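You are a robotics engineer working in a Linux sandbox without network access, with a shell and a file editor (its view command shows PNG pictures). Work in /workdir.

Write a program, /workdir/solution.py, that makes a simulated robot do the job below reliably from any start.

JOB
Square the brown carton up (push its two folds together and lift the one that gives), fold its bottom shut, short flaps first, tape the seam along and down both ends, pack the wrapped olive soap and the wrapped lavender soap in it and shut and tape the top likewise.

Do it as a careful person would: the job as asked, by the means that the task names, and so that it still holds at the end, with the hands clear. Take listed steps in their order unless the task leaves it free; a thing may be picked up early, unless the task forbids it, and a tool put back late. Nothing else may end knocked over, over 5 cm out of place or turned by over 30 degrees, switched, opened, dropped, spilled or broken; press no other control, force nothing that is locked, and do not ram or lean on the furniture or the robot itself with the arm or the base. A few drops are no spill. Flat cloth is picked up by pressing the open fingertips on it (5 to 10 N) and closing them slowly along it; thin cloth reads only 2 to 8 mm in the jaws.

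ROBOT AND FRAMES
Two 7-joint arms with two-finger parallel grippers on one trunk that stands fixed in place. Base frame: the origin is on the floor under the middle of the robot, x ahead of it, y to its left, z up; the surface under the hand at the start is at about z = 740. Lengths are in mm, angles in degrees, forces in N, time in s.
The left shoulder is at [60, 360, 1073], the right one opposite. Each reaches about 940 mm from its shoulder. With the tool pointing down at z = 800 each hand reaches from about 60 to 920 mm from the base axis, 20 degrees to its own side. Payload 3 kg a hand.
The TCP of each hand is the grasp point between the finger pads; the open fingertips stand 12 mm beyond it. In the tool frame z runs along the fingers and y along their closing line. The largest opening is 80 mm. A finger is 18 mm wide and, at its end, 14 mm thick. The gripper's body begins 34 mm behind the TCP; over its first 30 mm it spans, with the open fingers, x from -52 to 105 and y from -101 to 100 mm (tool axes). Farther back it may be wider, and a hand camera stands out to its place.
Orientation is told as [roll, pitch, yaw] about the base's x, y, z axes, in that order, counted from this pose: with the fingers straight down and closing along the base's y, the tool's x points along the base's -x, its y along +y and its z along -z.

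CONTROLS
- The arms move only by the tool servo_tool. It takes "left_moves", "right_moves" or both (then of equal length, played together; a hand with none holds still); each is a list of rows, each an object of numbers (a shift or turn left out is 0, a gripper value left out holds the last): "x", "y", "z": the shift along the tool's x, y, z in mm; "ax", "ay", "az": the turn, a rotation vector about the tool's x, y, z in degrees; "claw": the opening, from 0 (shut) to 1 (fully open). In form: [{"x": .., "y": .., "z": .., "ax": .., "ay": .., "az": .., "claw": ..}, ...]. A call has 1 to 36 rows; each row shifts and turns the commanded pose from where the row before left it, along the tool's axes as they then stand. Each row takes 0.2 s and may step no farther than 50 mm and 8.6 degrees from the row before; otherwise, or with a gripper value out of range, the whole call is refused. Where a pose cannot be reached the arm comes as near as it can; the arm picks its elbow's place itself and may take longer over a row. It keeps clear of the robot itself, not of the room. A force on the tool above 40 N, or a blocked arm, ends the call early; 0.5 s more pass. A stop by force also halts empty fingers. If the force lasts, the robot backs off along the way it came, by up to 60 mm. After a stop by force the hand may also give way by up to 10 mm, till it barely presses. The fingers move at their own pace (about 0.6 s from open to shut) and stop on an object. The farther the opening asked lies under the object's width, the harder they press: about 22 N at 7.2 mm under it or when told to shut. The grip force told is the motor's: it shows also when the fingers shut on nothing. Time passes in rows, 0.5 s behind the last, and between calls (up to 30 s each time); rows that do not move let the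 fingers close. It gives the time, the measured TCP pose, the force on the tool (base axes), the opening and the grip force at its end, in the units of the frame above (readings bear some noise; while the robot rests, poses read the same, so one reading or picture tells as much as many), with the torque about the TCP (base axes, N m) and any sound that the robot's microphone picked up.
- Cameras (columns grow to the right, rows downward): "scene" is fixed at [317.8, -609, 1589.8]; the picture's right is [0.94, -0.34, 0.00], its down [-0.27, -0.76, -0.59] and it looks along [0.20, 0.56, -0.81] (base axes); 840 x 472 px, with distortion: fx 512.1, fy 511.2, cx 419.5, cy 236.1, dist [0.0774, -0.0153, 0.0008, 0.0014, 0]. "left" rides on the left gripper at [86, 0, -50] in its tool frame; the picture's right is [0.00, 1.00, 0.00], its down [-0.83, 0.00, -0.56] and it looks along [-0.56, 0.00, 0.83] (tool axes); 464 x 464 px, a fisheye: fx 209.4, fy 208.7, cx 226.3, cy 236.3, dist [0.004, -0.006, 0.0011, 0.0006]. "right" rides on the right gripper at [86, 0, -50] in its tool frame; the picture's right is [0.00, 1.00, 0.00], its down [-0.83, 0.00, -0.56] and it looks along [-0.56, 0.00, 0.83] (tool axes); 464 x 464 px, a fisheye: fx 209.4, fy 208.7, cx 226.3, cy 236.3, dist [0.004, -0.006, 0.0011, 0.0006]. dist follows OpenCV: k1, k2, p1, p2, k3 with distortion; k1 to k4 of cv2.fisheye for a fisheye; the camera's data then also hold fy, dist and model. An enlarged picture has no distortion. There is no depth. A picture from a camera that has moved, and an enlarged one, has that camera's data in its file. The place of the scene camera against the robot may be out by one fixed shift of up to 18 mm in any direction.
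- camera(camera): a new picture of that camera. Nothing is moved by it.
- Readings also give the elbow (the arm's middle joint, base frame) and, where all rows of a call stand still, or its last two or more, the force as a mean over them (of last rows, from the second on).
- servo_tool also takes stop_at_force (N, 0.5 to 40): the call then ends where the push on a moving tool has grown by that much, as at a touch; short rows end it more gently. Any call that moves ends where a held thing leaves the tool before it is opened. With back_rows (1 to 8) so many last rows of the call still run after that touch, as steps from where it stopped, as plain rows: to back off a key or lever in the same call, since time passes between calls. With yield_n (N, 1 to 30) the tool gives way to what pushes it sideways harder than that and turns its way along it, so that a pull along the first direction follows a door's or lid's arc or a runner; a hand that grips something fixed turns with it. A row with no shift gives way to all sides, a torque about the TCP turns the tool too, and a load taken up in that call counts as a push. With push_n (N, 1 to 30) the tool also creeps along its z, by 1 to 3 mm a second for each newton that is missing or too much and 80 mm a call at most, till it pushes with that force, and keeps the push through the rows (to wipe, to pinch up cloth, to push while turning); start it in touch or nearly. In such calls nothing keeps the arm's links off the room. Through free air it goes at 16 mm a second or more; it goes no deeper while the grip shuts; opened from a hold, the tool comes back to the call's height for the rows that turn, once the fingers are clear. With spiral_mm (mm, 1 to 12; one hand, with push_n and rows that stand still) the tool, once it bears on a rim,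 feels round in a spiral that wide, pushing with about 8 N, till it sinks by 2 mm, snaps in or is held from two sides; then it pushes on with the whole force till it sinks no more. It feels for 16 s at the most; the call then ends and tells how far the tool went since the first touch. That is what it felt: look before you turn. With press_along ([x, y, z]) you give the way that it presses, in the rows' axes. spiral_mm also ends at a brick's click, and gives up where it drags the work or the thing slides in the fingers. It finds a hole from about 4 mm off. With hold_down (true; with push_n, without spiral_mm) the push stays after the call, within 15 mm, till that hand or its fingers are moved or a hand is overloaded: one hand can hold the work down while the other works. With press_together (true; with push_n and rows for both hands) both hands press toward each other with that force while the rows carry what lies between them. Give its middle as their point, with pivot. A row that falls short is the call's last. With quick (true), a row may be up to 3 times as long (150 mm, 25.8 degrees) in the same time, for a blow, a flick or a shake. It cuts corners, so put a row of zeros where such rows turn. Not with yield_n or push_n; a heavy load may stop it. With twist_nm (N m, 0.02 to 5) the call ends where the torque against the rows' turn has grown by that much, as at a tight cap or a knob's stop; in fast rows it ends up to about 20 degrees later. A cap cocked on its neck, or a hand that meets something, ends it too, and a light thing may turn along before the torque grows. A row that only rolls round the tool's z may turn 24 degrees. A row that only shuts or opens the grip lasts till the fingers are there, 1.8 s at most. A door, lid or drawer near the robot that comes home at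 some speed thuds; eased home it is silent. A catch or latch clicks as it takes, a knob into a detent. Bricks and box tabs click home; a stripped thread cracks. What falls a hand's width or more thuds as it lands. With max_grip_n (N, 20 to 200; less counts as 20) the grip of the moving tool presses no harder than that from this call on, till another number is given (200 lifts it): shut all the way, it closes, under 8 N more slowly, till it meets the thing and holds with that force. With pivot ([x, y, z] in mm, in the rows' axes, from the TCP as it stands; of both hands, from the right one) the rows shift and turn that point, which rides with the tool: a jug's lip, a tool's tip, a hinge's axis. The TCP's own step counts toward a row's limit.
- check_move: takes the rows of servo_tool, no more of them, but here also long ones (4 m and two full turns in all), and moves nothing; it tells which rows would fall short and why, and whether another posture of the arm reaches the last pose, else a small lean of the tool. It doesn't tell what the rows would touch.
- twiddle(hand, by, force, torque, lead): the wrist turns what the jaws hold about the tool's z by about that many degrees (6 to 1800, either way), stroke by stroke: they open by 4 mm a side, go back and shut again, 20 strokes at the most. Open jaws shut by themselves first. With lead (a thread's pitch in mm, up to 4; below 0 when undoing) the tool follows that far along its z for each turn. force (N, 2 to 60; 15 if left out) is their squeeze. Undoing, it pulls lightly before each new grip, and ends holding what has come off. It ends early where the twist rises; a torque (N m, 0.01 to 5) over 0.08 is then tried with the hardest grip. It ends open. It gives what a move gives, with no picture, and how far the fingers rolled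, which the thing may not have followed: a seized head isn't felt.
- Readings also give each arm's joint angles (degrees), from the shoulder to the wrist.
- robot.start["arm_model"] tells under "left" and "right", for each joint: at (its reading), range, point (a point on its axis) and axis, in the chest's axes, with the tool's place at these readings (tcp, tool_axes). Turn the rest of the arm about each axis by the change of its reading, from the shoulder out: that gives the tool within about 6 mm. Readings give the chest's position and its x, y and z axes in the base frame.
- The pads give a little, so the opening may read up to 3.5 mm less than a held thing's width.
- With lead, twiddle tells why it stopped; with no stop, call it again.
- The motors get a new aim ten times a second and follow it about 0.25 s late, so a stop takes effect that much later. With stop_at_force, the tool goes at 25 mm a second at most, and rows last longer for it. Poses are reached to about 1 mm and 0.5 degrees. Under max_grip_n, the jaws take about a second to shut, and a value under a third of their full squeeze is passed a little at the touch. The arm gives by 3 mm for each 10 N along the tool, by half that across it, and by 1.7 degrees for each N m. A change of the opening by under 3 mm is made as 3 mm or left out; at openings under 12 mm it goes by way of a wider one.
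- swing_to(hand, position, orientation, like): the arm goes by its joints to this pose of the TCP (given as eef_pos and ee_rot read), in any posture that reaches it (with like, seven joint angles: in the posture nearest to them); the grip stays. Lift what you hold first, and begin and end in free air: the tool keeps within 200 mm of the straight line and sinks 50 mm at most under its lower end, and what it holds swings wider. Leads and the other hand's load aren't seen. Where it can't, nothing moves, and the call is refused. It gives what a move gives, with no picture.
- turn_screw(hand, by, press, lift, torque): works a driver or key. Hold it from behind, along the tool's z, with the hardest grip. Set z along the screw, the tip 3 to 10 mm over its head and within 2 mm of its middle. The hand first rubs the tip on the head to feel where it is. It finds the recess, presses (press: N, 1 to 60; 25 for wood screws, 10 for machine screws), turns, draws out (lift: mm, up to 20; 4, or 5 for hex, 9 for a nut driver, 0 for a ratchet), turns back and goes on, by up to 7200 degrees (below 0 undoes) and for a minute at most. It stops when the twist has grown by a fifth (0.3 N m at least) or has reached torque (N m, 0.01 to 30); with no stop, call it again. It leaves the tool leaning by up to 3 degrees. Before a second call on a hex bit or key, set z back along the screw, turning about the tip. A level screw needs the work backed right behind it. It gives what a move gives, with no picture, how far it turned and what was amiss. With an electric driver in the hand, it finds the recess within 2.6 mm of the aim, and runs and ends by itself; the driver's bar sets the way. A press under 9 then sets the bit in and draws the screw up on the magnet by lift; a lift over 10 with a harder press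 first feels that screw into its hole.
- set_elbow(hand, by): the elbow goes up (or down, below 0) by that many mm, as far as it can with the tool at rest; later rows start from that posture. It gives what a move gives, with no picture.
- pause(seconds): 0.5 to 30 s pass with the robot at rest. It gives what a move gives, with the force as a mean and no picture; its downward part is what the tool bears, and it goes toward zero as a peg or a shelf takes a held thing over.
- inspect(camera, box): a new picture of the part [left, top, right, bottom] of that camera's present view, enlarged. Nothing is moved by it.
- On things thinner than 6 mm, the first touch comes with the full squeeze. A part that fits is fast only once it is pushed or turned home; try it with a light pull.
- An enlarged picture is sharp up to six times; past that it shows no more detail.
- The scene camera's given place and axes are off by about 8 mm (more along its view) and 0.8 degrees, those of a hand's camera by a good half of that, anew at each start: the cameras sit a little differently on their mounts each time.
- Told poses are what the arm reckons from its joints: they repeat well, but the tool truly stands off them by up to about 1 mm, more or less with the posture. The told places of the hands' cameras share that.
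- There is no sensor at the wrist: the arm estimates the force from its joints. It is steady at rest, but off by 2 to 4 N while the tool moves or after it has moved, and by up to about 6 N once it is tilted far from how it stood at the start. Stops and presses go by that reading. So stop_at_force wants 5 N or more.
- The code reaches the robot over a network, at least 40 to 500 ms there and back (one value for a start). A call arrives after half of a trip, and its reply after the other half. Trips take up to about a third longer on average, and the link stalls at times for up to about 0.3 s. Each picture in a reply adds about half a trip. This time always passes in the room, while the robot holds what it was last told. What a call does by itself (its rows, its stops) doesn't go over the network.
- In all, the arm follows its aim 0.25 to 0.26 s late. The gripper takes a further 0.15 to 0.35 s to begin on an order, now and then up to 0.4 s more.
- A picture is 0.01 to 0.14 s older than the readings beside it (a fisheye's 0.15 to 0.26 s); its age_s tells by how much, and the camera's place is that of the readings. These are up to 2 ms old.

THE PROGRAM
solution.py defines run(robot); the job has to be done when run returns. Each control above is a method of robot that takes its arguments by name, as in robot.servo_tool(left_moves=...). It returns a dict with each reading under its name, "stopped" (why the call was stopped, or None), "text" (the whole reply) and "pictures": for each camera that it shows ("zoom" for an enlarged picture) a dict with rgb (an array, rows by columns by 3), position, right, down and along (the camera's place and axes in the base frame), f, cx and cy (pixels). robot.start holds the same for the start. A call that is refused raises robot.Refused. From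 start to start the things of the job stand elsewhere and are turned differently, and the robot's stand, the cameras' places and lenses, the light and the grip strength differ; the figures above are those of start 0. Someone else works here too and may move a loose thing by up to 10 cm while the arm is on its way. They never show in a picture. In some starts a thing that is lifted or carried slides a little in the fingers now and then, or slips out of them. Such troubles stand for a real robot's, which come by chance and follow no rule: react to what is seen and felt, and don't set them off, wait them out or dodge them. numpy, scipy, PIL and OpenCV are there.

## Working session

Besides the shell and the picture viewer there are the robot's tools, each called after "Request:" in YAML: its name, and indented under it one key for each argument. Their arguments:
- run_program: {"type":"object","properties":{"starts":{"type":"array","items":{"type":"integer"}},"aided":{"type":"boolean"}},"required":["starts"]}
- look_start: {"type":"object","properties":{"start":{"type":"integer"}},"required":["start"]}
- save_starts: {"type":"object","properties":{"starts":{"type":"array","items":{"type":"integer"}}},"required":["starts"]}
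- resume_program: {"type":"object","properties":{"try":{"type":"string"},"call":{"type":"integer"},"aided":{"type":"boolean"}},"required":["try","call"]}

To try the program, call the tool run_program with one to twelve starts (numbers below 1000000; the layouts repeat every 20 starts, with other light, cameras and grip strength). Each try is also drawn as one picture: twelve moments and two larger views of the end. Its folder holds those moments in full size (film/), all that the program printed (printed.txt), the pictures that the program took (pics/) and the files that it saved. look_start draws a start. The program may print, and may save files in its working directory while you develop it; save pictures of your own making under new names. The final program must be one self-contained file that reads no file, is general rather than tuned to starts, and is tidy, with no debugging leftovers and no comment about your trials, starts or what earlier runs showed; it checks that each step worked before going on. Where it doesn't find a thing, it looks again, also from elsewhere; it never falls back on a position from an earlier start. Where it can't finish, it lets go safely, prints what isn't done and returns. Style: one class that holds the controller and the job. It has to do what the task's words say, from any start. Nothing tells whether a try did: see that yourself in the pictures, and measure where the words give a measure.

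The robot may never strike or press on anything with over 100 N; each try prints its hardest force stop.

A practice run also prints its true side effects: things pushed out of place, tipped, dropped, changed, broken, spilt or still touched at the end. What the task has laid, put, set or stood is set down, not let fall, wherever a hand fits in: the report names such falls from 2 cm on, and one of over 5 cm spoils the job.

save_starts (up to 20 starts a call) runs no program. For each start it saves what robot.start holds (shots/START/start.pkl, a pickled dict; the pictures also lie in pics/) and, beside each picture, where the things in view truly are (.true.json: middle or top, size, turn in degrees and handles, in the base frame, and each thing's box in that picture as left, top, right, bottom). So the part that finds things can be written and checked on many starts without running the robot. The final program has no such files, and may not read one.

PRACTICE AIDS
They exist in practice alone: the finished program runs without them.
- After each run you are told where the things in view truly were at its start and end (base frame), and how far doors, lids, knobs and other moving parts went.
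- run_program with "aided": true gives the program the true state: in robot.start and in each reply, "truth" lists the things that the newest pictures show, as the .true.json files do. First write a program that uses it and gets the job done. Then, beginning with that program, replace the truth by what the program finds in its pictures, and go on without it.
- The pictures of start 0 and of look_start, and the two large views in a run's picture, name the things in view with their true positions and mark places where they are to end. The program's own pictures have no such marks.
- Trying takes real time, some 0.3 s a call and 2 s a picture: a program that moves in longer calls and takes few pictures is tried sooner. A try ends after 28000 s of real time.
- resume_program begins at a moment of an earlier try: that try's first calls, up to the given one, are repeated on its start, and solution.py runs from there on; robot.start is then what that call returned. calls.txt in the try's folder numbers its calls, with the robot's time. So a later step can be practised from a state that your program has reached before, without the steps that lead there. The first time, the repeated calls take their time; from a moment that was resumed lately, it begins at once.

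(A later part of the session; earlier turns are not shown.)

```bash
cd /workdir && mkdir -p tmp && python3 -c "
import pickle,json,numpy as np,cv2
ims=[]
for i in range(20):
    s=pickle.load(open(f'shots/{i}/start.pkl','rb'))
    im=s['pictures']['scene']['rgb'][:,:,::-1].copy()
    cv2.putText(im,str(i),(10,40),0,1.5,(0,0,255),3)
    ims.append(im)
    print(i,s['left_eef_pos'],s['left_ee_rot'],s['right_eef_pos'],s['right_ee_rot'],s['chest position'],s['pictures']['scene']['position'],s['pictures']['scene']['along'],s['pictures']['scene']['f'],im.shape)
    th={}
    for c in ['scene','right','left']:
        for x in json.load(open(f'shots/{i}/pics/000_{c}.true.json'))['things']: th[x['name']]=x
    for n,x in th.items():
        if 'flap' in n or 'wall' in n: continue
        print('    ',n,{k:v for k,v in x.items() if k not in ('name','box')})
for k in range(0,20,6):
    g=ims[k:k+6]
    while len(g)<6: g.append(np.zeros_like(ims[0]))
    cv2.imwrite(f'tmp/sc{k}.jpg',np.vstack([np.hstack(g[j:j+2]) for j in (0,2,4)]))
"
```

```text
0 [631.4, 204.9, 1001.1] [0.0, 0.0, 0.1] [550.6, -237.5, 1024.8] [0.0, 0.0, 0.0] [-0.0, 0.2, 1072.9] [ 317.8 -609.  1589.8] [ 0.1995  0.5558 -0.807 ] 512.1 (472, 840, 3)
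     brown carton {'centre': [425.0, -111.0, 742.0], 'size': [220.0, 101.0, 4.0], 'yaw': -85.0, 'tilt': 0, 'foot_top_z': [740.0, 743.0]}
     wrapped olive soap {'centre': [424.0, 80.0, 760.0], 'size': [120.0, 52.0, 40.0], 'yaw': 91.0, 'tilt': 0, 'foot_top_z': [740.0, 780.0]}
     brown carton inside {'top': [381.0, -115.0, 818.0], 'size': [208.0, 138.0], 'yaw': -85.0}
     wrapped lavender soap {'centre': [569.0, 51.0, 760.0], 'size': [120.0, 52.0, 40.0], 'yaw': -17.0, 'tilt': 0, 'foot_top_z': [740.0, 780.0]}
     leaflet {'centre': [916.0, -199.0, 873.0], 'size': [420.0, 193.0, 265.0], 'yaw': -92.0, 'tilt': 0, 'foot_top_z': [740.0, 1005.0]}
1 [601.2, 229.2, 997.1] [0.0, 0.0, 0.0] [459.4, -264.1, 1056.1] [0.0, -0.1, 0.0] [-0.2, -0.1, 1073.0] [ 462.8 -542.  1615.6] [ 0.2191  0.5316 -0.8181] 524.9 (472, 840, 3)
     brown carton {'centre': [647.0, -208.0, 742.0], 'size': [220.0, 101.0, 4.0], 'yaw': 110.0, 'tilt': 0, 'foot_top_z': [740.0, 743.0]}
     wrapped olive soap {'centre': [586.0, 151.0, 760.0], 'size': [120.0, 52.0, 40.0], 'yaw': 123.0, 'tilt': 0, 'foot_top_z': [740.0, 780.0]}
     brown carton inside {'top': [689.0, -193.0, 818.0], 'size': [208.0, 138.0], 'yaw': 110.0}
     wrapped lavender soap {'centre': [733.0, 171.0, 760.0], 'size': [120.0, 52.0, 40.0], 'yaw': 41.0, 'tilt': 0, 'foot_top_z': [740.0, 780.0]}
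2 [500.7, 165.3, 983.3] [0.0, 0.0, 0.1] [523.5, -228.3, 1055.0] [0.0, 0.0, 0.0] [0.1, -0.0, 1073.1] [ 193.3  -14.1 1691.2] [ 0.313  -0.096  -0.9449] 464.6 (472, 840, 3)
     brown carton {'centre': [429.0, -122.0, 742.0], 'size': [220.0, 101.0, 4.0], 'yaw': -79.0, 'tilt': 0, 'foot_top_z': [740.0, 743.0]}
     wrapped olive soap {'centre': [454.0, 96.0, 760.0], 'size': [120.0, 52.0, 40.0], 'yaw': -77.0, 'tilt': 0, 'foot_top_z': [740.0, 780.0]}
     brown carton inside {'top': [385.0, -130.0, 818.0], 'size': [208.0, 138.0], 'yaw': -79.0}
     wrapped lavender soap {'centre': [667.0, 69.0, 760.0], 'size': [120.0, 52.0, 40.0], 'yaw': -112.0, 'tilt': 0, 'foot_top_z': [740.0, 780.0]}
     leaflet {'centre': [898.0, -183.0, 873.0], 'size': [420.0, 193.0, 265.0], 'yaw': -108.0, 'tilt': 0, 'foot_top_z': [740.0, 1005.0]}
3 [496.3, 259.9, 1021.6] [-0.1, 0.0, 0.2] [575.9, -186.8, 1071.5] [-0.1, 0.1, 0.1] [-0.0, -0.0, 1073.1] [ 137.3 -576.2 1316.5] [ 0.5607  0.6377 -0.5282] 585.8 (472, 840, 3)
     brown carton {'centre': [635.0, -75.0, 742.0], 'size': [220.0, 101.0, 4.0], 'yaw': -90.0, 'tilt': 0, 'foot_top_z': [740.0, 743.0]}
     wrapped olive soap {'centre': [596.0, 251.0, 760.0], 'size': [120.0, 52.0, 40.0], 'yaw': 125.0, 'tilt': 0, 'foot_top_z': [740.0, 780.0]}
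     brown carton inside {'top': [590.0, -75.0, 818.0], 'size': [208.0, 138.0], 'yaw': -90.0}
     wrapped lavender soap {'centre': [749.0, 149.0, 760.0], 'size': [120.0, 52.0, 40.0], 'yaw': -112.0, 'tilt': 0, 'foot_top_z': [740.0, 780.0]}
     red tape gun {'centre': [689.0, -486.0, 769.0], 'size': [307.0, 125.0, 58.0], 'yaw': 10.0, 'tilt': 0, 'foot_top_z': [740.0, 798.0], 'handles': [[600.0, -519.0, 769.0]]}
4 [647.2, 183.6, 988.9] [0.0, 0.0, 0.0] [472.2, -347.6, 1031.6] [0.0, 0.0, 0.0] [-0.1, 0.0, 1072.8] [ 381.7 -649.6 1630.6] [ 0.2281  0.5365 -0.8125] 498.4 (472, 840, 3)
     brown carton {'centre': [674.0, -240.0, 742.0], 'size': [220.0, 101.0, 4.0], 'yaw': -96.0, 'tilt': 0, 'foot_top_z': [740.0, 743.0]}
     wrapped olive soap {'centre': [557.0, 168.0, 760.0], 'size': [120.0, 52.0, 40.0], 'yaw': -151.0, 'tilt': 0, 'foot_top_z': [740.0, 780.0]}
     brown carton inside {'top': [630.0, -235.0, 818.0], 'size': [208.0, 138.0], 'yaw': -96.0}
     wrapped lavender soap {'centre': [591.0, 14.0, 760.0], 'size': [120.0, 52.0, 40.0], 'yaw': 161.0, 'tilt': 0, 'foot_top_z': [740.0, 780.0]}
     red tape gun {'centre': [639.0, -636.0, 769.0], 'size': [307.0, 125.0, 58.0], 'yaw': 10.0, 'tilt': 0, 'foot_top_z': [740.0, 798.0], 'handles': [[550.0, -669.0, 769.0]]}
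5 [508.9, 404.6, 975.3] [0.1, 0.0, 0.0] [636.9, -129.8, 994.8] [0.0, 0.0, 0.1] [-0.1, -0.1, 1072.9] [-155.7 1736.7 2100.4] [ 0.3028 -0.776  -0.5533] 621.5 (472, 840, 3)
     brown carton {'centre': [481.0, 44.0, 742.0], 'size': [220.0, 101.0, 4.0], 'yaw': -103.0, 'tilt': 0, 'foot_top_z': [740.0, 743.0]}
     wrapped olive soap {'centre': [489.0, 226.0, 760.0], 'size': [120.0, 52.0, 40.0], 'yaw': 164.0, 'tilt': 0, 'foot_top_z': [740.0, 780.0]}
     brown carton inside {'top': [438.0, 54.0, 818.0], 'size': [208.0, 138.0], 'yaw': -103.0}
     wrapped lavender soap {'centre': [676.0, 146.0, 760.0], 'size': [120.0, 52.0, 40.0], 'yaw': 125.0, 'tilt': 0, 'foot_top_z': [740.0, 780.0]}
     leaflet {'centre': [939.0, -96.0, 873.0], 'size': [420.0, 193.0, 265.0], 'yaw': -93.0, 'tilt': 0, 'foot_top_z': [740.0, 1005.0]}
     red tape gun {'centre': [589.0, -486.0, 769.0], 'size': [307.0, 125.0, 58.0], 'yaw': 10.0, 'tilt': 0, 'foot_top_z': [740.0, 798.0], 'handles': [[500.0, -519.0, 769.0]]}
6 [594.9, 298.2, 1073.1] [0.0, 0.0, 0.0] [671.1, -164.1, 1015.7] [0.0, 0.0, 0.0] [-0.3, 0.0, 1073.0] [ 343.5 -701.1 1434.9] [ 0.343   0.7105 -0.6144] 621.5 (472, 840, 3)
     brown carton {'centre': [649.0, -23.0, 742.0], 'size': [220.0, 101.0, 4.0], 'yaw': -90.0, 'tilt': 0, 'foot_top_z': [740.0, 743.0]}
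     wrapped olive soap {'centre': [513.0, 224.0, 760.0], 'size': [120.0, 52.0, 40.0], 'yaw': -121.0, 'tilt': 0, 'foot_top_z': [740.0, 780.0]}
     brown carton inside {'top': [604.0, -23.0, 818.0], 'size': [208.0, 138.0], 'yaw': -90.0}
     wrapped lavender soap {'centre': [751.0, 186.0, 760.0], 'size': [120.0, 52.0, 40.0], 'yaw': 110.0, 'tilt': 0, 'foot_top_z': [740.0, 780.0]}
     red tape gun {'centre': [689.0, -486.0, 769.0], 'size': [307.0, 125.0, 58.0], 'yaw': 10.0, 'tilt': 0, 'foot_top_z': [740.0, 798.0], 'handles': [[600.0, -519.0, 769.0]]}
7 [518.5, 183.3, 1023.5] [0.0, 0.0, 0.0] [458.9, -276.3, 985.8] [0.0, 0.1, 0.0] [-0.0, -0.1, 1072.9] [ 225.6 -816.  1346. ] [ 0.2919  0.7802 -0.5532] 621.5 (472, 840, 3)
     brown carton {'centre': [588.0, -140.0, 742.0], 'size': [220.0, 101.0, 4.0], 'yaw': -61.0, 'tilt': 0, 'foot_top_z': [740.0, 743.0]}
     wrapped olive soap {'centre': [394.0, 98.0, 760.0], 'size': [120.0, 52.0, 40.0], 'yaw': -108.0, 'tilt': 0, 'foot_top_z': [740.0, 780.0]}
     brown carton inside {'top': [549.0, -162.0, 818.0], 'size': [208.0, 138.0], 'yaw': -61.0}
     wrapped lavender soap {'centre': [564.0, 72.0, 760.0], 'size': [120.0, 52.0, 40.0], 'yaw': -34.0, 'tilt': 0, 'foot_top_z': [740.0, 780.0]}
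     red tape gun {'centre': [539.0, -586.0, 769.0], 'size': [307.0, 125.0, 58.0], 'yaw': 10.0, 'tilt': 0, 'foot_top_z': [740.0, 798.0], 'handles': [[450.0, -619.0, 769.0]]}
8 [480.0, 65.7, 1033.4] [0.1, 0.0, 0.1] [495.7, -360.2, 1030.7] [0.0, 0.0, 0.0] [0.1, 0.0, 1073.0] [  82.2  240.1 1603.1] [ 0.3489 -0.4555 -0.819 ] 501.0 (472, 840, 3)
     brown carton {'centre': [482.0, -224.0, 742.0], 'size': [220.0, 101.0, 4.0], 'yaw': -104.0, 'tilt': 0, 'foot_top_z': [740.0, 743.0]}
     wrapped olive soap {'centre': [336.0, 56.0, 760.0], 'size': [120.0, 52.0, 40.0], 'yaw': -75.0, 'tilt': 0, 'foot_top_z': [740.0, 780.0]}
     brown carton inside {'top': [438.0, -214.0, 818.0], 'size': [208.0, 138.0], 'yaw': -104.0}
     wrapped lavender soap {'centre': [468.0, 101.0, 760.0], 'size': [120.0, 52.0, 40.0], 'yaw': -117.0, 'tilt': 0, 'foot_top_z': [740.0, 780.0]}
     leaflet {'centre': [794.0, -300.0, 873.0], 'size': [420.0, 193.0, 265.0], 'yaw': -90.0, 'tilt': 0, 'foot_top_z': [740.0, 1005.0]}
     red tape gun {'centre': [489.0, -636.0, 769.0], 'size': [307.0, 125.0, 58.0], 'yaw': 10.0, 'tilt': 0, 'foot_top_z': [740.0, 798.0], 'handles': [[400.0, -669.0, 769.0]]}
9 [516.3, 275.6, 1056.8] [0.0, 0.0, 0.0] [546.1, -121.5, 1051.1] [0.0, 0.1, 0.0] [-0.0, 0.1, 1073.0] [  36.4 -870.8 1688.7] [ 0.4042  0.6529 -0.6406] 621.5 (472, 840, 3)
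     wrapped olive soap {'centre': [302.0, 89.0, 760.0], 'size': [120.0, 52.0, 40.0], 'yaw': 90.0, 'tilt': 0, 'foot_top_z': [740.0, 780.0]}
     brown carton inside {'top': [526.0, 21.0, 818.0], 'size': [208.0, 138.0], 'yaw': -118.0}
     wrapped lavender soap {'centre': [476.0, 214.0, 760.0], 'size': [120.0, 52.0, 40.0], 'yaw': 121.0, 'tilt': 0, 'foot_top_z': [740.0, 780.0]}
     leaflet {'centre': [833.0, -186.0, 873.0], 'size': [420.0, 193.0, 265.0], 'yaw': -101.0, 'tilt': 0, 'foot_top_z': [740.0, 1005.0]}
10 [686.5, 116.8, 986.7] [0.0, 0.0, 0.1] [538.7, -362.6, 1016.1] [0.0, 0.0, 0.0] [0.2, -0.0, 1073.1] [  64.2 -779.7 1728.7] [ 0.5126  0.4947 -0.7018] 621.5 (472, 840, 3)
     brown carton {'centre': [629.0, -208.0, 742.0], 'size': [220.0, 101.0, 4.0], 'yaw': -24.0, 'tilt': 0, 'foot_top_z': [740.0, 743.0]}
     wrapped olive soap {'centre': [597.0, 107.0, 760.0], 'size': [120.0, 52.0, 40.0], 'yaw': -73.0, 'tilt': 0, 'foot_top_z': [740.0, 780.0]}
     brown carton inside {'top': [611.0, -249.0, 818.0], 'size': [208.0, 138.0], 'yaw': -24.0}
     wrapped lavender soap {'centre': [708.0, 37.0, 760.0], 'size': [120.0, 52.0, 40.0], 'yaw': -80.0, 'tilt': 0, 'foot_top_z': [740.0, 780.0]}
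     red tape gun {'centre': [689.0, -636.0, 769.0], 'size': [307.0, 125.0, 58.0], 'yaw': 10.0, 'tilt': 0, 'foot_top_z': [740.0, 798.0], 'handles': [[600.0, -669.0, 769.0]]}
11 [504.4, 287.0, 1040.8] [0.0, 0.0, 0.0] [606.0, -201.9, 1080.6] [0.0, 0.0, 0.1] [-0.0, -0.1, 1072.9] [ 403.8 -677.8 1407.8] [ 0.2194  0.7291 -0.6483] 621.5 (472, 840, 3)
     brown carton {'centre': [703.0, -47.0, 742.0], 'size': [220.0, 101.0, 4.0], 'yaw': -85.0, 'tilt': 0, 'foot_top_z': [740.0, 743.0]}
     wrapped olive soap {'centre': [524.0, 220.0, 760.0], 'size': [120.0, 52.0, 40.0], 'yaw': 8.0, 'tilt': 0, 'foot_top_z': [740.0, 780.0]}
     brown carton inside {'top': [659.0, -51.0, 818.0], 'size': [208.0, 138.0], 'yaw': -85.0}
     wrapped lavender soap {'centre': [729.0, 239.0, 760.0], 'size': [120.0, 52.0, 40.0], 'yaw': 95.0, 'tilt': 0, 'foot_top_z': [740.0, 780.0]}
     red tape gun {'centre': [689.0, -486.0, 769.0], 'size': [307.0, 125.0, 58.0], 'yaw': 10.0, 'tilt': 0, 'foot_top_z': [740.0, 798.0], 'handles': [[600.0, -519.0, 769.0]]}
12 [478.7, 78.4, 1051.3] [0.0, 0.0, 0.0] [569.0, -404.8, 1005.3] [0.0, -0.1, 0.1] [0.1, 0.0, 1073.1] [ 167.6 -188.4 1639.1] [ 0.3713  0.0347 -0.9279] 504.4 (472, 840, 3)
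     brown carton {'centre': [481.0, -221.0, 742.0], 'size': [220.0, 101.0, 4.0], 'yaw': -87.0, 'tilt': 0, 'foot_top_z': [740.0, 743.0]}
     wrapped olive soap {'centre': [437.0, -49.0, 760.0], 'size': [120.0, 52.0, 40.0], 'yaw': -1.0, 'tilt': 0, 'foot_top_z': [740.0, 780.0]}
     brown carton inside {'top': [437.0, -223.0, 818.0], 'size': [208.0, 138.0], 'yaw': -87.0}
     wrapped lavender soap {'centre': [634.0, 20.0, 760.0], 'size': [120.0, 52.0, 40.0], 'yaw': 136.0, 'tilt': 0, 'foot_top_z': [740.0, 780.0]}
     red tape gun {'centre': [589.0, -586.0, 769.0], 'size': [307.0, 125.0, 58.0], 'yaw': 10.0, 'tilt': 0, 'foot_top_z': [740.0, 798.0], 'handles': [[500.0, -619.0, 769.0]]}
     leaflet {'centre': [878.0, -207.0, 873.0], 'size': [420.0, 193.0, 265.0], 'yaw': -85.0, 'tilt': 0, 'foot_top_z': [740.0, 1005.0]}
13 [589.1, 322.1, 1062.8] [0.0, 0.0, 0.1] [577.2, -158.9, 1035.3] [0.0, 0.0, 0.1] [0.2, 0.0, 1073.0] [ 636.9 -686.  1481.8] [ 0.0116  0.7027 -0.7114] 493.4 (472, 840, 3)
     brown carton {'centre': [653.0, -86.0, 742.0], 'size': [220.0, 101.0, 4.0], 'yaw': -80.0, 'tilt': 0, 'foot_top_z': [740.0, 743.0]}
     wrapped olive soap {'centre': [493.0, 187.0, 760.0], 'size': [120.0, 52.0, 40.0], 'yaw': -162.0, 'tilt': 0, 'foot_top_z': [740.0, 780.0]}
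     brown carton inside {'top': [609.0, -93.0, 818.0], 'size': [208.0, 138.0], 'yaw': -80.0}
     wrapped lavender soap {'centre': [734.0, 190.0, 760.0], 'size': [120.0, 52.0, 40.0], 'yaw': 34.0, 'tilt': 0, 'foot_top_z': [740.0, 780.0]}
     red tape gun {'centre': [639.0, -486.0, 769.0], 'size': [307.0, 125.0, 58.0], 'yaw': 10.0, 'tilt': 0, 'foot_top_z': [740.0, 798.0], 'handles': [[550.0, -519.0, 769.0]]}
14 [556.6, 183.7, 986.0] [0.0, 0.0, 0.1] [641.0, -234.0, 1035.6] [0.0, 0.1, 0.1] [0.2, -0.1, 1073.0] [-230.9 -783.5 1665.7] [ 0.4926  0.599  -0.6313] 621.5 (472, 840, 3)
     brown carton {'centre': [490.0, -112.0, 742.0], 'size': [220.0, 101.0, 4.0], 'yaw': -99.0, 'tilt': 0, 'foot_top_z': [740.0, 743.0]}
     wrapped olive soap {'centre': [356.0, 185.0, 760.0], 'size': [120.0, 52.0, 40.0], 'yaw': 167.0, 'tilt': 0, 'foot_top_z': [740.0, 780.0]}
     brown carton inside {'top': [446.0, -105.0, 818.0], 'size': [208.0, 138.0], 'yaw': -99.0}
     wrapped lavender soap {'centre': [477.0, 143.0, 760.0], 'size': [120.0, 52.0, 40.0], 'yaw': -80.0, 'tilt': 0, 'foot_top_z': [740.0, 780.0]}
     leaflet {'centre': [746.0, -70.0, 873.0], 'size': [420.0, 193.0, 265.0], 'yaw': -100.0, 'tilt': 0, 'foot_top_z': [740.0, 1005.0]}
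15 [531.3, 111.4, 1018.9] [0.0, -0.1, 0.3] [486.2, -314.1, 993.4] [0.0, 0.0, 0.1] [0.0, -0.1, 1072.9] [ 249.3 -844.1 1322.5] [ 0.2613  0.7591 -0.5962] 570.0 (472, 840, 3)
     brown carton {'centre': [484.0, -238.0, 742.0], 'size': [220.0, 101.0, 4.0], 'yaw': -100.0, 'tilt': 0, 'foot_top_z': [740.0, 743.0]}
     wrapped olive soap {'centre': [453.0, 1.0, 760.0], 'size': [120.0, 52.0, 40.0], 'yaw': 64.0, 'tilt': 0, 'foot_top_z': [740.0, 780.0]}
     brown carton inside {'top': [440.0, -230.0, 818.0], 'size': [208.0, 138.0], 'yaw': -100.0}
     wrapped lavender soap {'centre': [626.0, 79.0, 760.0], 'size': [120.0, 52.0, 40.0], 'yaw': 110.0, 'tilt': 0, 'foot_top_z': [740.0, 780.0]}
     red tape gun {'centre': [589.0, -586.0, 769.0], 'size': [307.0, 125.0, 58.0], 'yaw': 10.0, 'tilt': 0, 'foot_top_z': [740.0, 798.0], 'handles': [[500.0, -619.0, 769.0]]}
16 [545.5, 239.1, 1034.3] [0.0, 0.0, 0.1] [449.0, -283.4, 1027.2] [0.0, 0.0, 0.0] [-0.0, -0.1, 1072.9] [ 468.6 -754.  1391.6] [ 0.1465  0.7798 -0.6086] 507.6 (472, 840, 3)
     brown carton {'centre': [588.0, -148.0, 742.0], 'size': [220.0, 101.0, 4.0], 'yaw': -34.0, 'tilt': 0, 'foot_top_z': [740.0, 743.0]}
     wrapped olive soap {'centre': [490.0, 58.0, 760.0], 'size': [120.0, 52.0, 40.0], 'yaw': 132.0, 'tilt': 0, 'foot_top_z': [740.0, 780.0]}
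     brown carton inside {'top': [563.0, -185.0, 818.0], 'size': [208.0, 138.0], 'yaw': -34.0}
     wrapped lavender soap {'centre': [744.0, 211.0, 760.0], 'size': [120.0, 52.0, 40.0], 'yaw': 32.0, 'tilt': 0, 'foot_top_z': [740.0, 780.0]}
     red tape gun {'centre': [639.0, -536.0, 769.0], 'size': [307.0, 125.0, 58.0], 'yaw': 10.0, 'tilt': 0, 'foot_top_z': [740.0, 798.0], 'handles': [[550.0, -569.0, 769.0]]}
17 [614.3, 274.8, 1054.9] [0.0, 0.0, 0.0] [615.5, -290.8, 1060.1] [0.0, 0.0, 0.1] [0.2, 0.1, 1072.9] [ 289.6   46.6 1678.3] [ 0.2121 -0.1189 -0.97  ] 445.6 (472, 840, 3)
     brown carton {'centre': [496.0, -128.0, 742.0], 'size': [220.0, 101.0, 4.0], 'yaw': -87.0, 'tilt': 0, 'foot_top_z': [740.0, 743.0]}
     wrapped olive soap {'centre': [491.0, 109.0, 760.0], 'size': [120.0, 52.0, 40.0], 'yaw': 112.0, 'tilt': 0, 'foot_top_z': [740.0, 780.0]}
     brown carton inside {'top': [452.0, -131.0, 818.0], 'size': [208.0, 138.0], 'yaw': -87.0}
     wrapped lavender soap {'centre': [618.0, 106.0, 760.0], 'size': [120.0, 52.0, 40.0], 'yaw': -31.0, 'tilt': 0, 'foot_top_z': [740.0, 780.0]}
     red tape gun {'centre': [589.0, -536.0, 769.0], 'size': [307.0, 125.0, 58.0], 'yaw': 10.0, 'tilt': 0, 'foot_top_z': [740.0, 798.0], 'handles': [[500.0, -569.0, 769.0]]}
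     leaflet {'centre': [872.0, -126.0, 873.0], 'size': [420.0, 193.0, 265.0], 'yaw': -109.0, 'tilt': 0, 'foot_top_z': [740.0, 1005.0]}
18 [407.5, 46.7, 1070.1] [0.2, -0.1, -0.1] [500.5, -384.7, 983.5] [0.0, 0.0, 0.0] [0.1, -0.1, 1073.2] [ 284.  -823.9 1424.5] [ 0.2826  0.6669 -0.6895] 621.5 (472, 840, 3)
     wrapped olive soap {'centre': [493.0, 34.0, 760.0], 'size': [120.0, 52.0, 40.0], 'yaw': -84.0, 'tilt': 0, 'foot_top_z': [740.0, 780.0]}
     brown carton inside {'top': [548.0, -265.0, 818.0], 'size': [208.0, 138.0], 'yaw': -82.0}
     wrapped lavender soap {'centre': [698.0, 42.0, 760.0], 'size': [120.0, 52.0, 40.0], 'yaw': 47.0, 'tilt': 0, 'foot_top_z': [740.0, 780.0]}
     red tape gun {'centre': [639.0, -636.0, 769.0], 'size': [307.0, 125.0, 58.0], 'yaw': 10.0, 'tilt': 0, 'foot_top_z': [740.0, 798.0], 'handles': [[550.0, -669.0, 769.0]]}
     leaflet {'centre': [896.0, -297.0, 873.0], 'size': [420.0, 193.0, 265.0], 'yaw': -92.0, 'tilt': 0, 'foot_top_z': [740.0, 1005.0]}
19 [473.3, 365.7, 1070.6] [0.0, 0.0, -0.1] [563.3, -146.5, 974.0] [0.0, 0.0, 0.0] [0.0, 0.1, 1072.9] [ 8.9600e+01 -1.7000e+00  2.0942e+03] [ 2.532e-01 -5.000e-04 -9.674e-01] 621.5 (472, 840, 3)
     brown carton {'centre': [343.0, -6.0, 742.0], 'size': [220.0, 101.0, 4.0], 'yaw': -92.0, 'tilt': 0, 'foot_top_z': [740.0, 743.0]}
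     wrapped olive soap {'centre': [578.0, 201.0, 760.0], 'size': [120.0, 52.0, 40.0], 'yaw': 100.0, 'tilt': 0, 'foot_top_z': [740.0, 780.0]}
     brown carton inside {'top': [298.0, -4.0, 818.0], 'size': [208.0, 138.0], 'yaw': -92.0}
     wrapped lavender soap {'centre': [444.0, 174.0, 760.0], 'size': [120.0, 52.0, 40.0], 'yaw': -167.0, 'tilt': 0, 'foot_top_z': [740.0, 780.0]}
     leaflet {'centre': [829.0, -21.0, 873.0], 'size': [420.0, 193.0, 265.0], 'yaw': -75.0, 'tilt': 0, 'foot_top_z': [740.0, 1005.0]}
     red tape gun {'centre': [489.0, -486.0, 769.0], 'size': [307.0, 125.0, 58.0], 'yaw': 10.0, 'tilt': 0, 'foot_top_z': [740.0, 798.0], 'handles': [[400.0, -519.0, 769.0]]}
```

View /workdir/tmp/sc0.jpg

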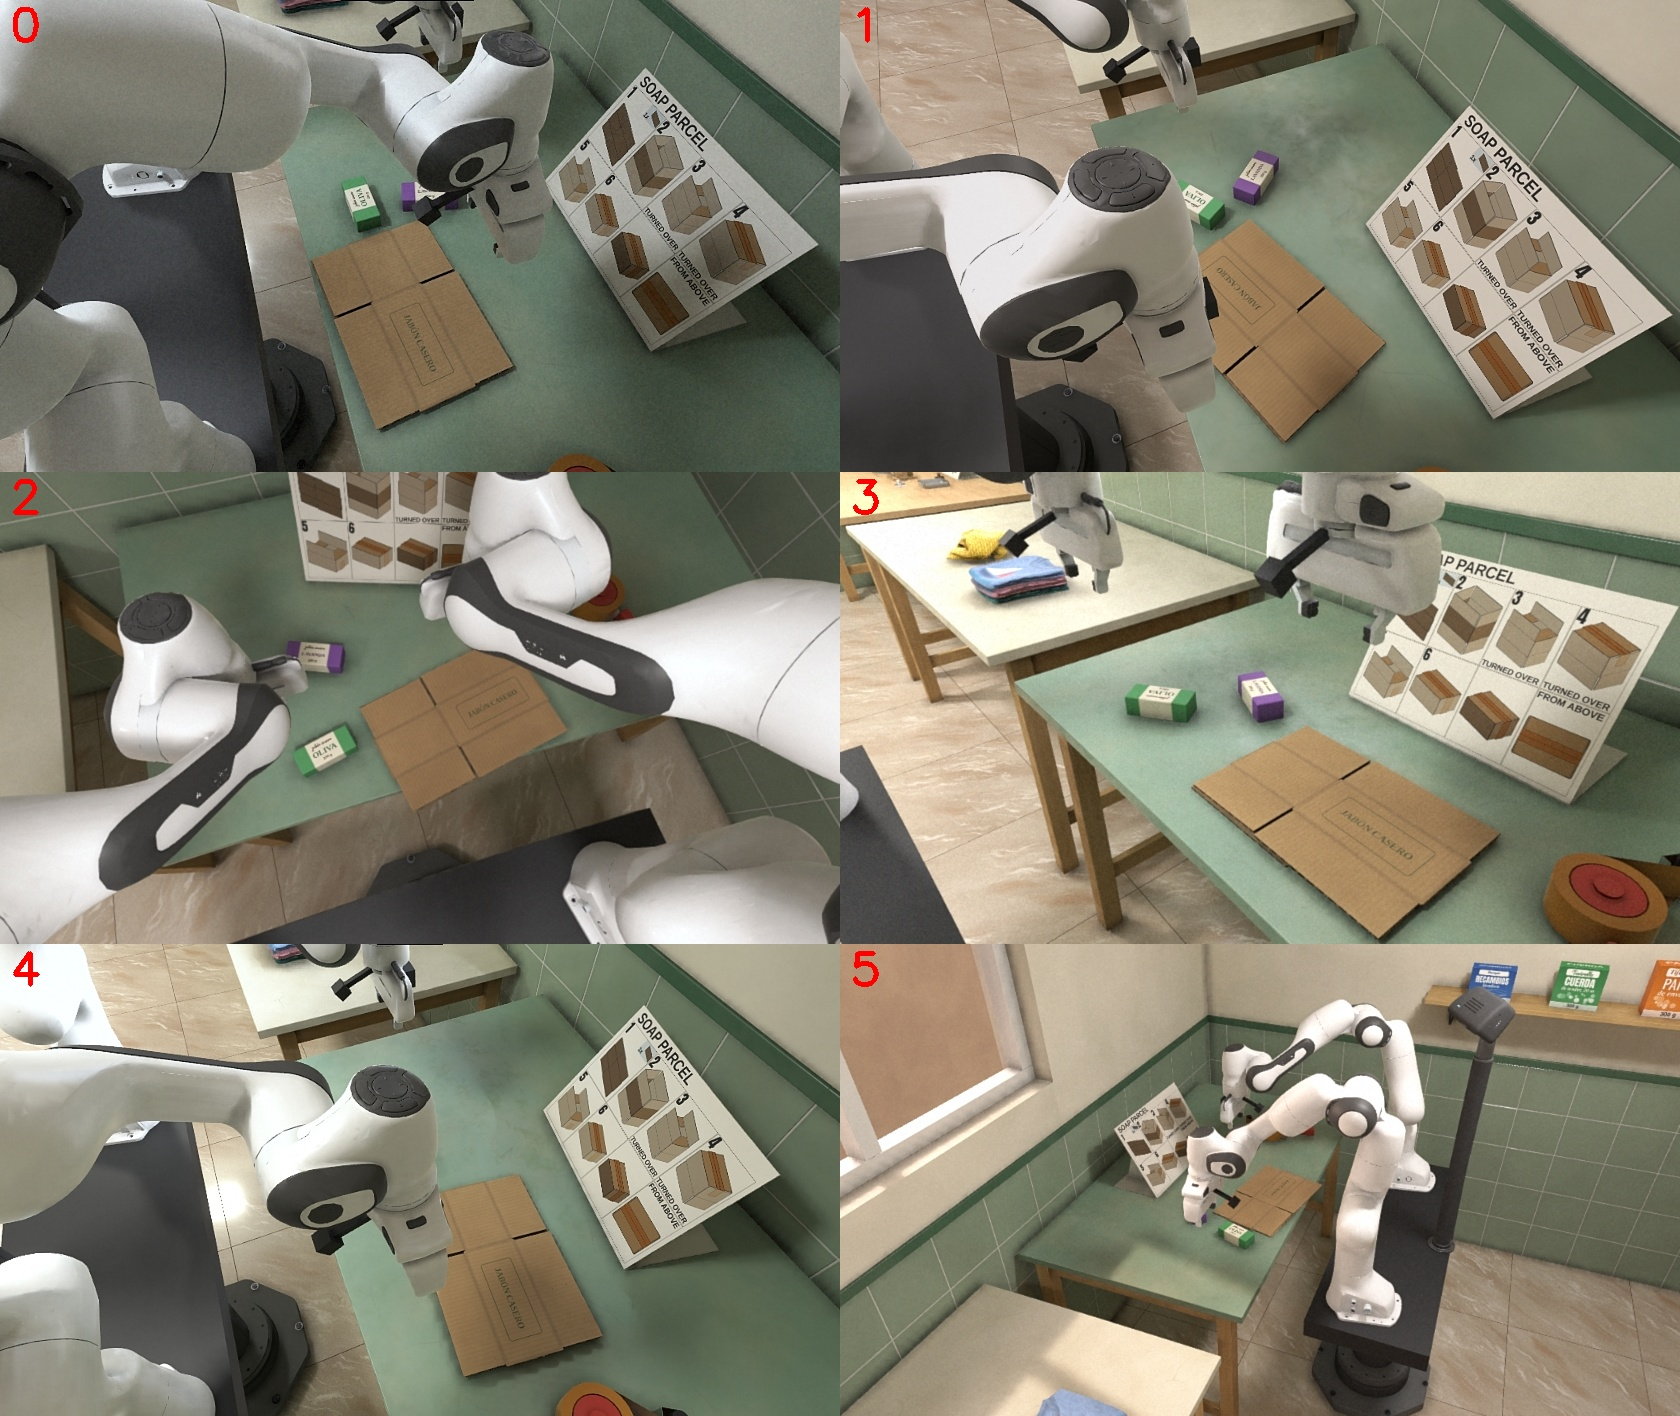

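```bash
cd /workdir && python3 -c "
import pickle,json,numpy as np,cv2
ims=[]
for i in range(6,20):
    s=pickle.load(open(f'shots/{i}/start.pkl','rb'))
    im=s['pictures']['scene']['rgb'][:,:,::-1].copy()
    cv2.putText(im,str(i),(10,40),0,1.5,(0,0,255),3)
    ims.append(cv2.resize(im,(630,354),interpolation=cv2.INTER_AREA))
ims.append(np.zeros_like(ims[0]))
cv2.imwrite('tmp/a.jpg',np.vstack([np.hstack(ims[j:j+3]) for j in range(0,15,3)]))
"
```

```text
(no output)
```

View /workdir/tmp/a.jpg

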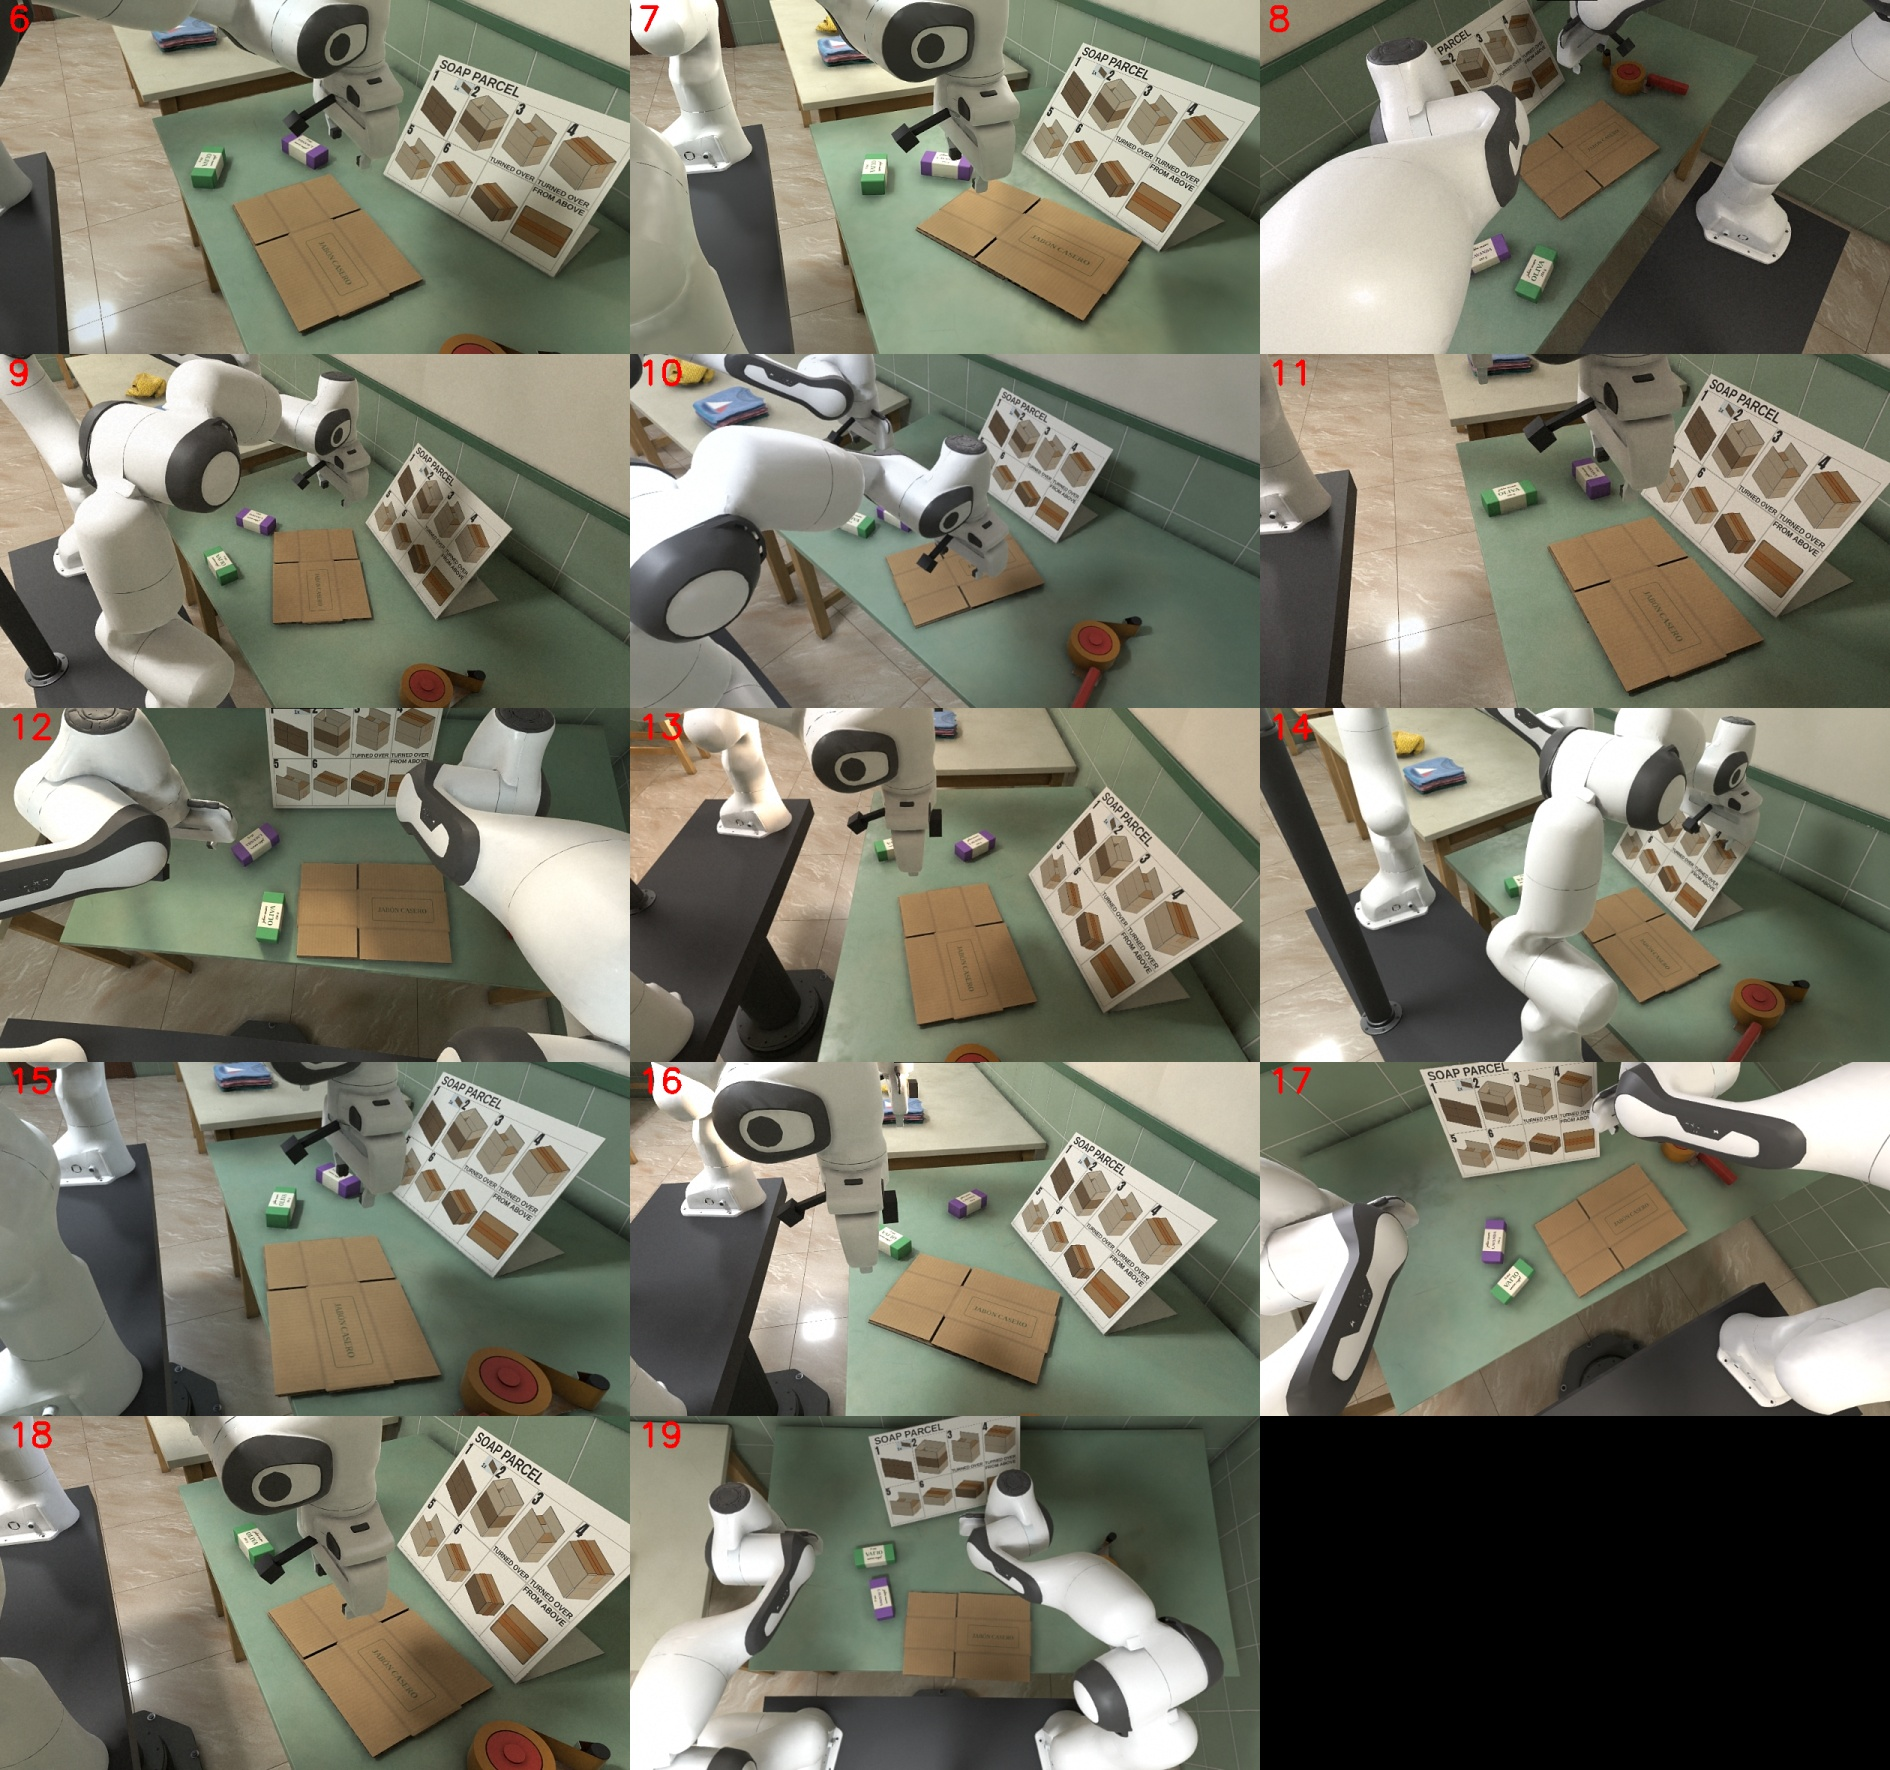

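```bash
mkdir -p /workdir/dev && cd /workdir && cat > dev/lib.py <<'EOF'
import math, time, json
import numpy as np
import cv2
from scipy.spatial.transform import Rotation as Rot

R0 = np.diag([-1.0, 1.0, -1.0])
X, Y, Z = np.eye(3)
np.set_printoptions(precision=1, suppress=True, linewidth=170)

def A(*v):
    return np.array(v, float)

def unit(v):
    v = np.asarray(v, float)
    return v / np.linalg.norm(v)

def rot(axis, deg):
    return Rot.from_rotvec(unit(axis) * math.radians(deg)).as_matrix()

def from_rpy(rpy):
    return Rot.from_euler('xyz', rpy, degrees=True).as_matrix() @ R0

def to_rpy(R):
    return Rot.from_matrix(R @ R0).as_euler('xyz', degrees=True)

def frame(z, x):
    z = unit(z); x = unit(np.asarray(x, float) - np.dot(x, z) * z)
    return np.column_stack([x, np.cross(z, x), z])

def down(yaw):
    return rot(Z, yaw) @ R0

class Ctl:
    def __init__(self, robot):
        self.r = robot
        self.s = dict(robot.start)
        self.truth = {}
        self.take(robot.start)
        self.cmd = {h: (self.pos(h), self.ori(h)) for h in ('left', 'right')}
    def take(self, rep):
        self.s.update({k: v for k, v in rep.items()})
        t = rep.get('truth')
        if t:
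            things = t['things'] if isinstance(t, dict) else t
            for x in things: self.truth[x['name']] = x
        return rep
    def pos(self, h): return np.array(self.s[h + '_eef_pos'], float)
    def ori(self, h): return from_rpy(self.s[h + '_ee_rot'])
    def force(self, h): return np.array(self.s[h + '_wrist_force'], float)
    def q(self, h): return np.array(self.s[h + '_joint angles'], float)
    def show(self, tag='', hands=('left', 'right')):
        for h in hands:
            print(f"[{self.s['clock']:.1f}] {tag} {h[0]} p", self.pos(h), 'r', np.array(self.s[h + '_ee_rot']), 'F', self.force(h), 'T', self.s[h + '_torque'], 'w', self.s[h + '_width'], 'q', self.q(h).round(), self.s.get('stopped') or '')
    def rows(self, h, poses, claw=None):
        p, R = self.cmd[h]; out = []
        for w in poses:
            q, Q = w[0], w[1]
            d = R.T @ (q - p); a = Rot.from_matrix(R.T @ Q).as_rotvec(degrees=True)
            row = dict(zip(('x', 'y', 'z', 'ax', 'ay', 'az'), map(float, [*d, *a])))
            if claw is not None: row['claw'] = float(claw)
            out.append(row); p, R = q, Q
        return out
    def seg(self, a, b, n):
        rv = Rot.from_matrix(a[1].T @ b[1]).as_rotvec()
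        return [(a[0] + (b[0] - a[0]) * k / n, a[1] @ Rot.from_rotvec(rv * k / n).as_matrix()) for k in range(1, n + 1)]
    def path(self, left=None, right=None, step=35, turn=7, claw=None, sync=True, **kw):
        ways = {h: w for h, w in (('left', left), ('right', right)) if w is not None}
        if sync:
            for h in ways: self.cmd[h] = (self.pos(h), self.ori(h))
        cur = dict(self.cmd); poses = {h: [] for h in ways}
        for i in range(len(next(iter(ways.values())))):
            n = 1; tgt = {}
            for h in ways:
                p, R = ways[h][i]
                tgt[h] = (cur[h][0] if p is None else np.asarray(p, float), cur[h][1] if R is None else R)
                n = max(n, math.ceil(np.linalg.norm(tgt[h][0] - cur[h][0]) / step), math.ceil(np.degrees(Rot.from_matrix(cur[h][1].T @ tgt[h][1]).magnitude()) / turn))
            for h in ways:
                poses[h] += self.seg(cur[h], tgt[h], n); cur[h] = tgt[h]
        N = len(next(iter(poses.values())))
        for k in range(0, N, 36):
            args = {h + '_moves': self.rows(h, poses[h][k:k + 36], claw) for h in ways}
            rep = self.take(self.r.servo_tool(**args, **kw))
            for h in ways: self.cmd[h] = poses[h][k:k + 36][-1]
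            if rep['stopped']:
                for h in ways: self.cmd[h] = (self.pos(h), self.ori(h))
                print('   stopped:', rep['stopped'])
                break
        return rep
    def go(self, h, p=None, R=None, **kw):
        return self.path(**{h: [(p, R)]}, **kw)
    def grip(self, h, mm, **kw):
        return self.take(self.r.servo_tool(**{h + '_moves': [{'claw': mm / 80.0}] + [{}] * 2}, **kw))
    def cam(self, c):
        return self.take(self.r.camera(camera=c))['pictures'][c]
    def zoom(self, c, box):
        return self.take(self.r.inspect(camera=c, box=[int(b) for b in box]))['pictures']['zoom']
    def look(self, h, target, dist, along, xhint):
        """put camera so it looks along 'along' at target"""
        Rc = frame(along, xhint) @ frame([-0.56, 0, 0.83], [0.83, 0, 0.56]).T
        c = np.asarray(target, float) - unit(along) * dist
        return c - Rc @ A(86, 0, -50), Rc
EOF
cat > dev/e1.py <<'EOF'
def run(robot):
    c = Ctl(robot)
    print(type(robot.start.get('truth')), str(robot.start.get('truth'))[:300])
    print([m for m in dir(robot) if not m.startswith('_')])
    c.zoom('scene', [500, 70, 840, 380])
    r = c.go('right', A(600, -480, 960), down(0))
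    print(r['text']); print(r.keys(), r['pictures'].keys() if 'pictures' in r else None)
    c.cam('right')
    g = A(689, -486, 769)
    for along, xh, d in [((0, 0, -1), (-1, 0, 0), 260), ((0.7, 0, -0.7), (0, 0, 1), 300), ((0, -0.75, -0.65), (0, 0, 1), 280), ((0.1, 0.75, -0.65), (0, 0, 1), 280)]:
        p, R = c.look('right', g, d, along, xh if along[2] == -1 else (-along[0], -along[1], 0) )
        c.go('right', p + A(0, 0, 0), R); c.show('look', ['right'])
        c.cam('right'); c.zoom('right', [100, 110, 352, 362])
    print(c.truth.get('red tape gun'))
EOF
cat dev/lib.py dev/e1.py > solution.py
```

```text
(no output)
```

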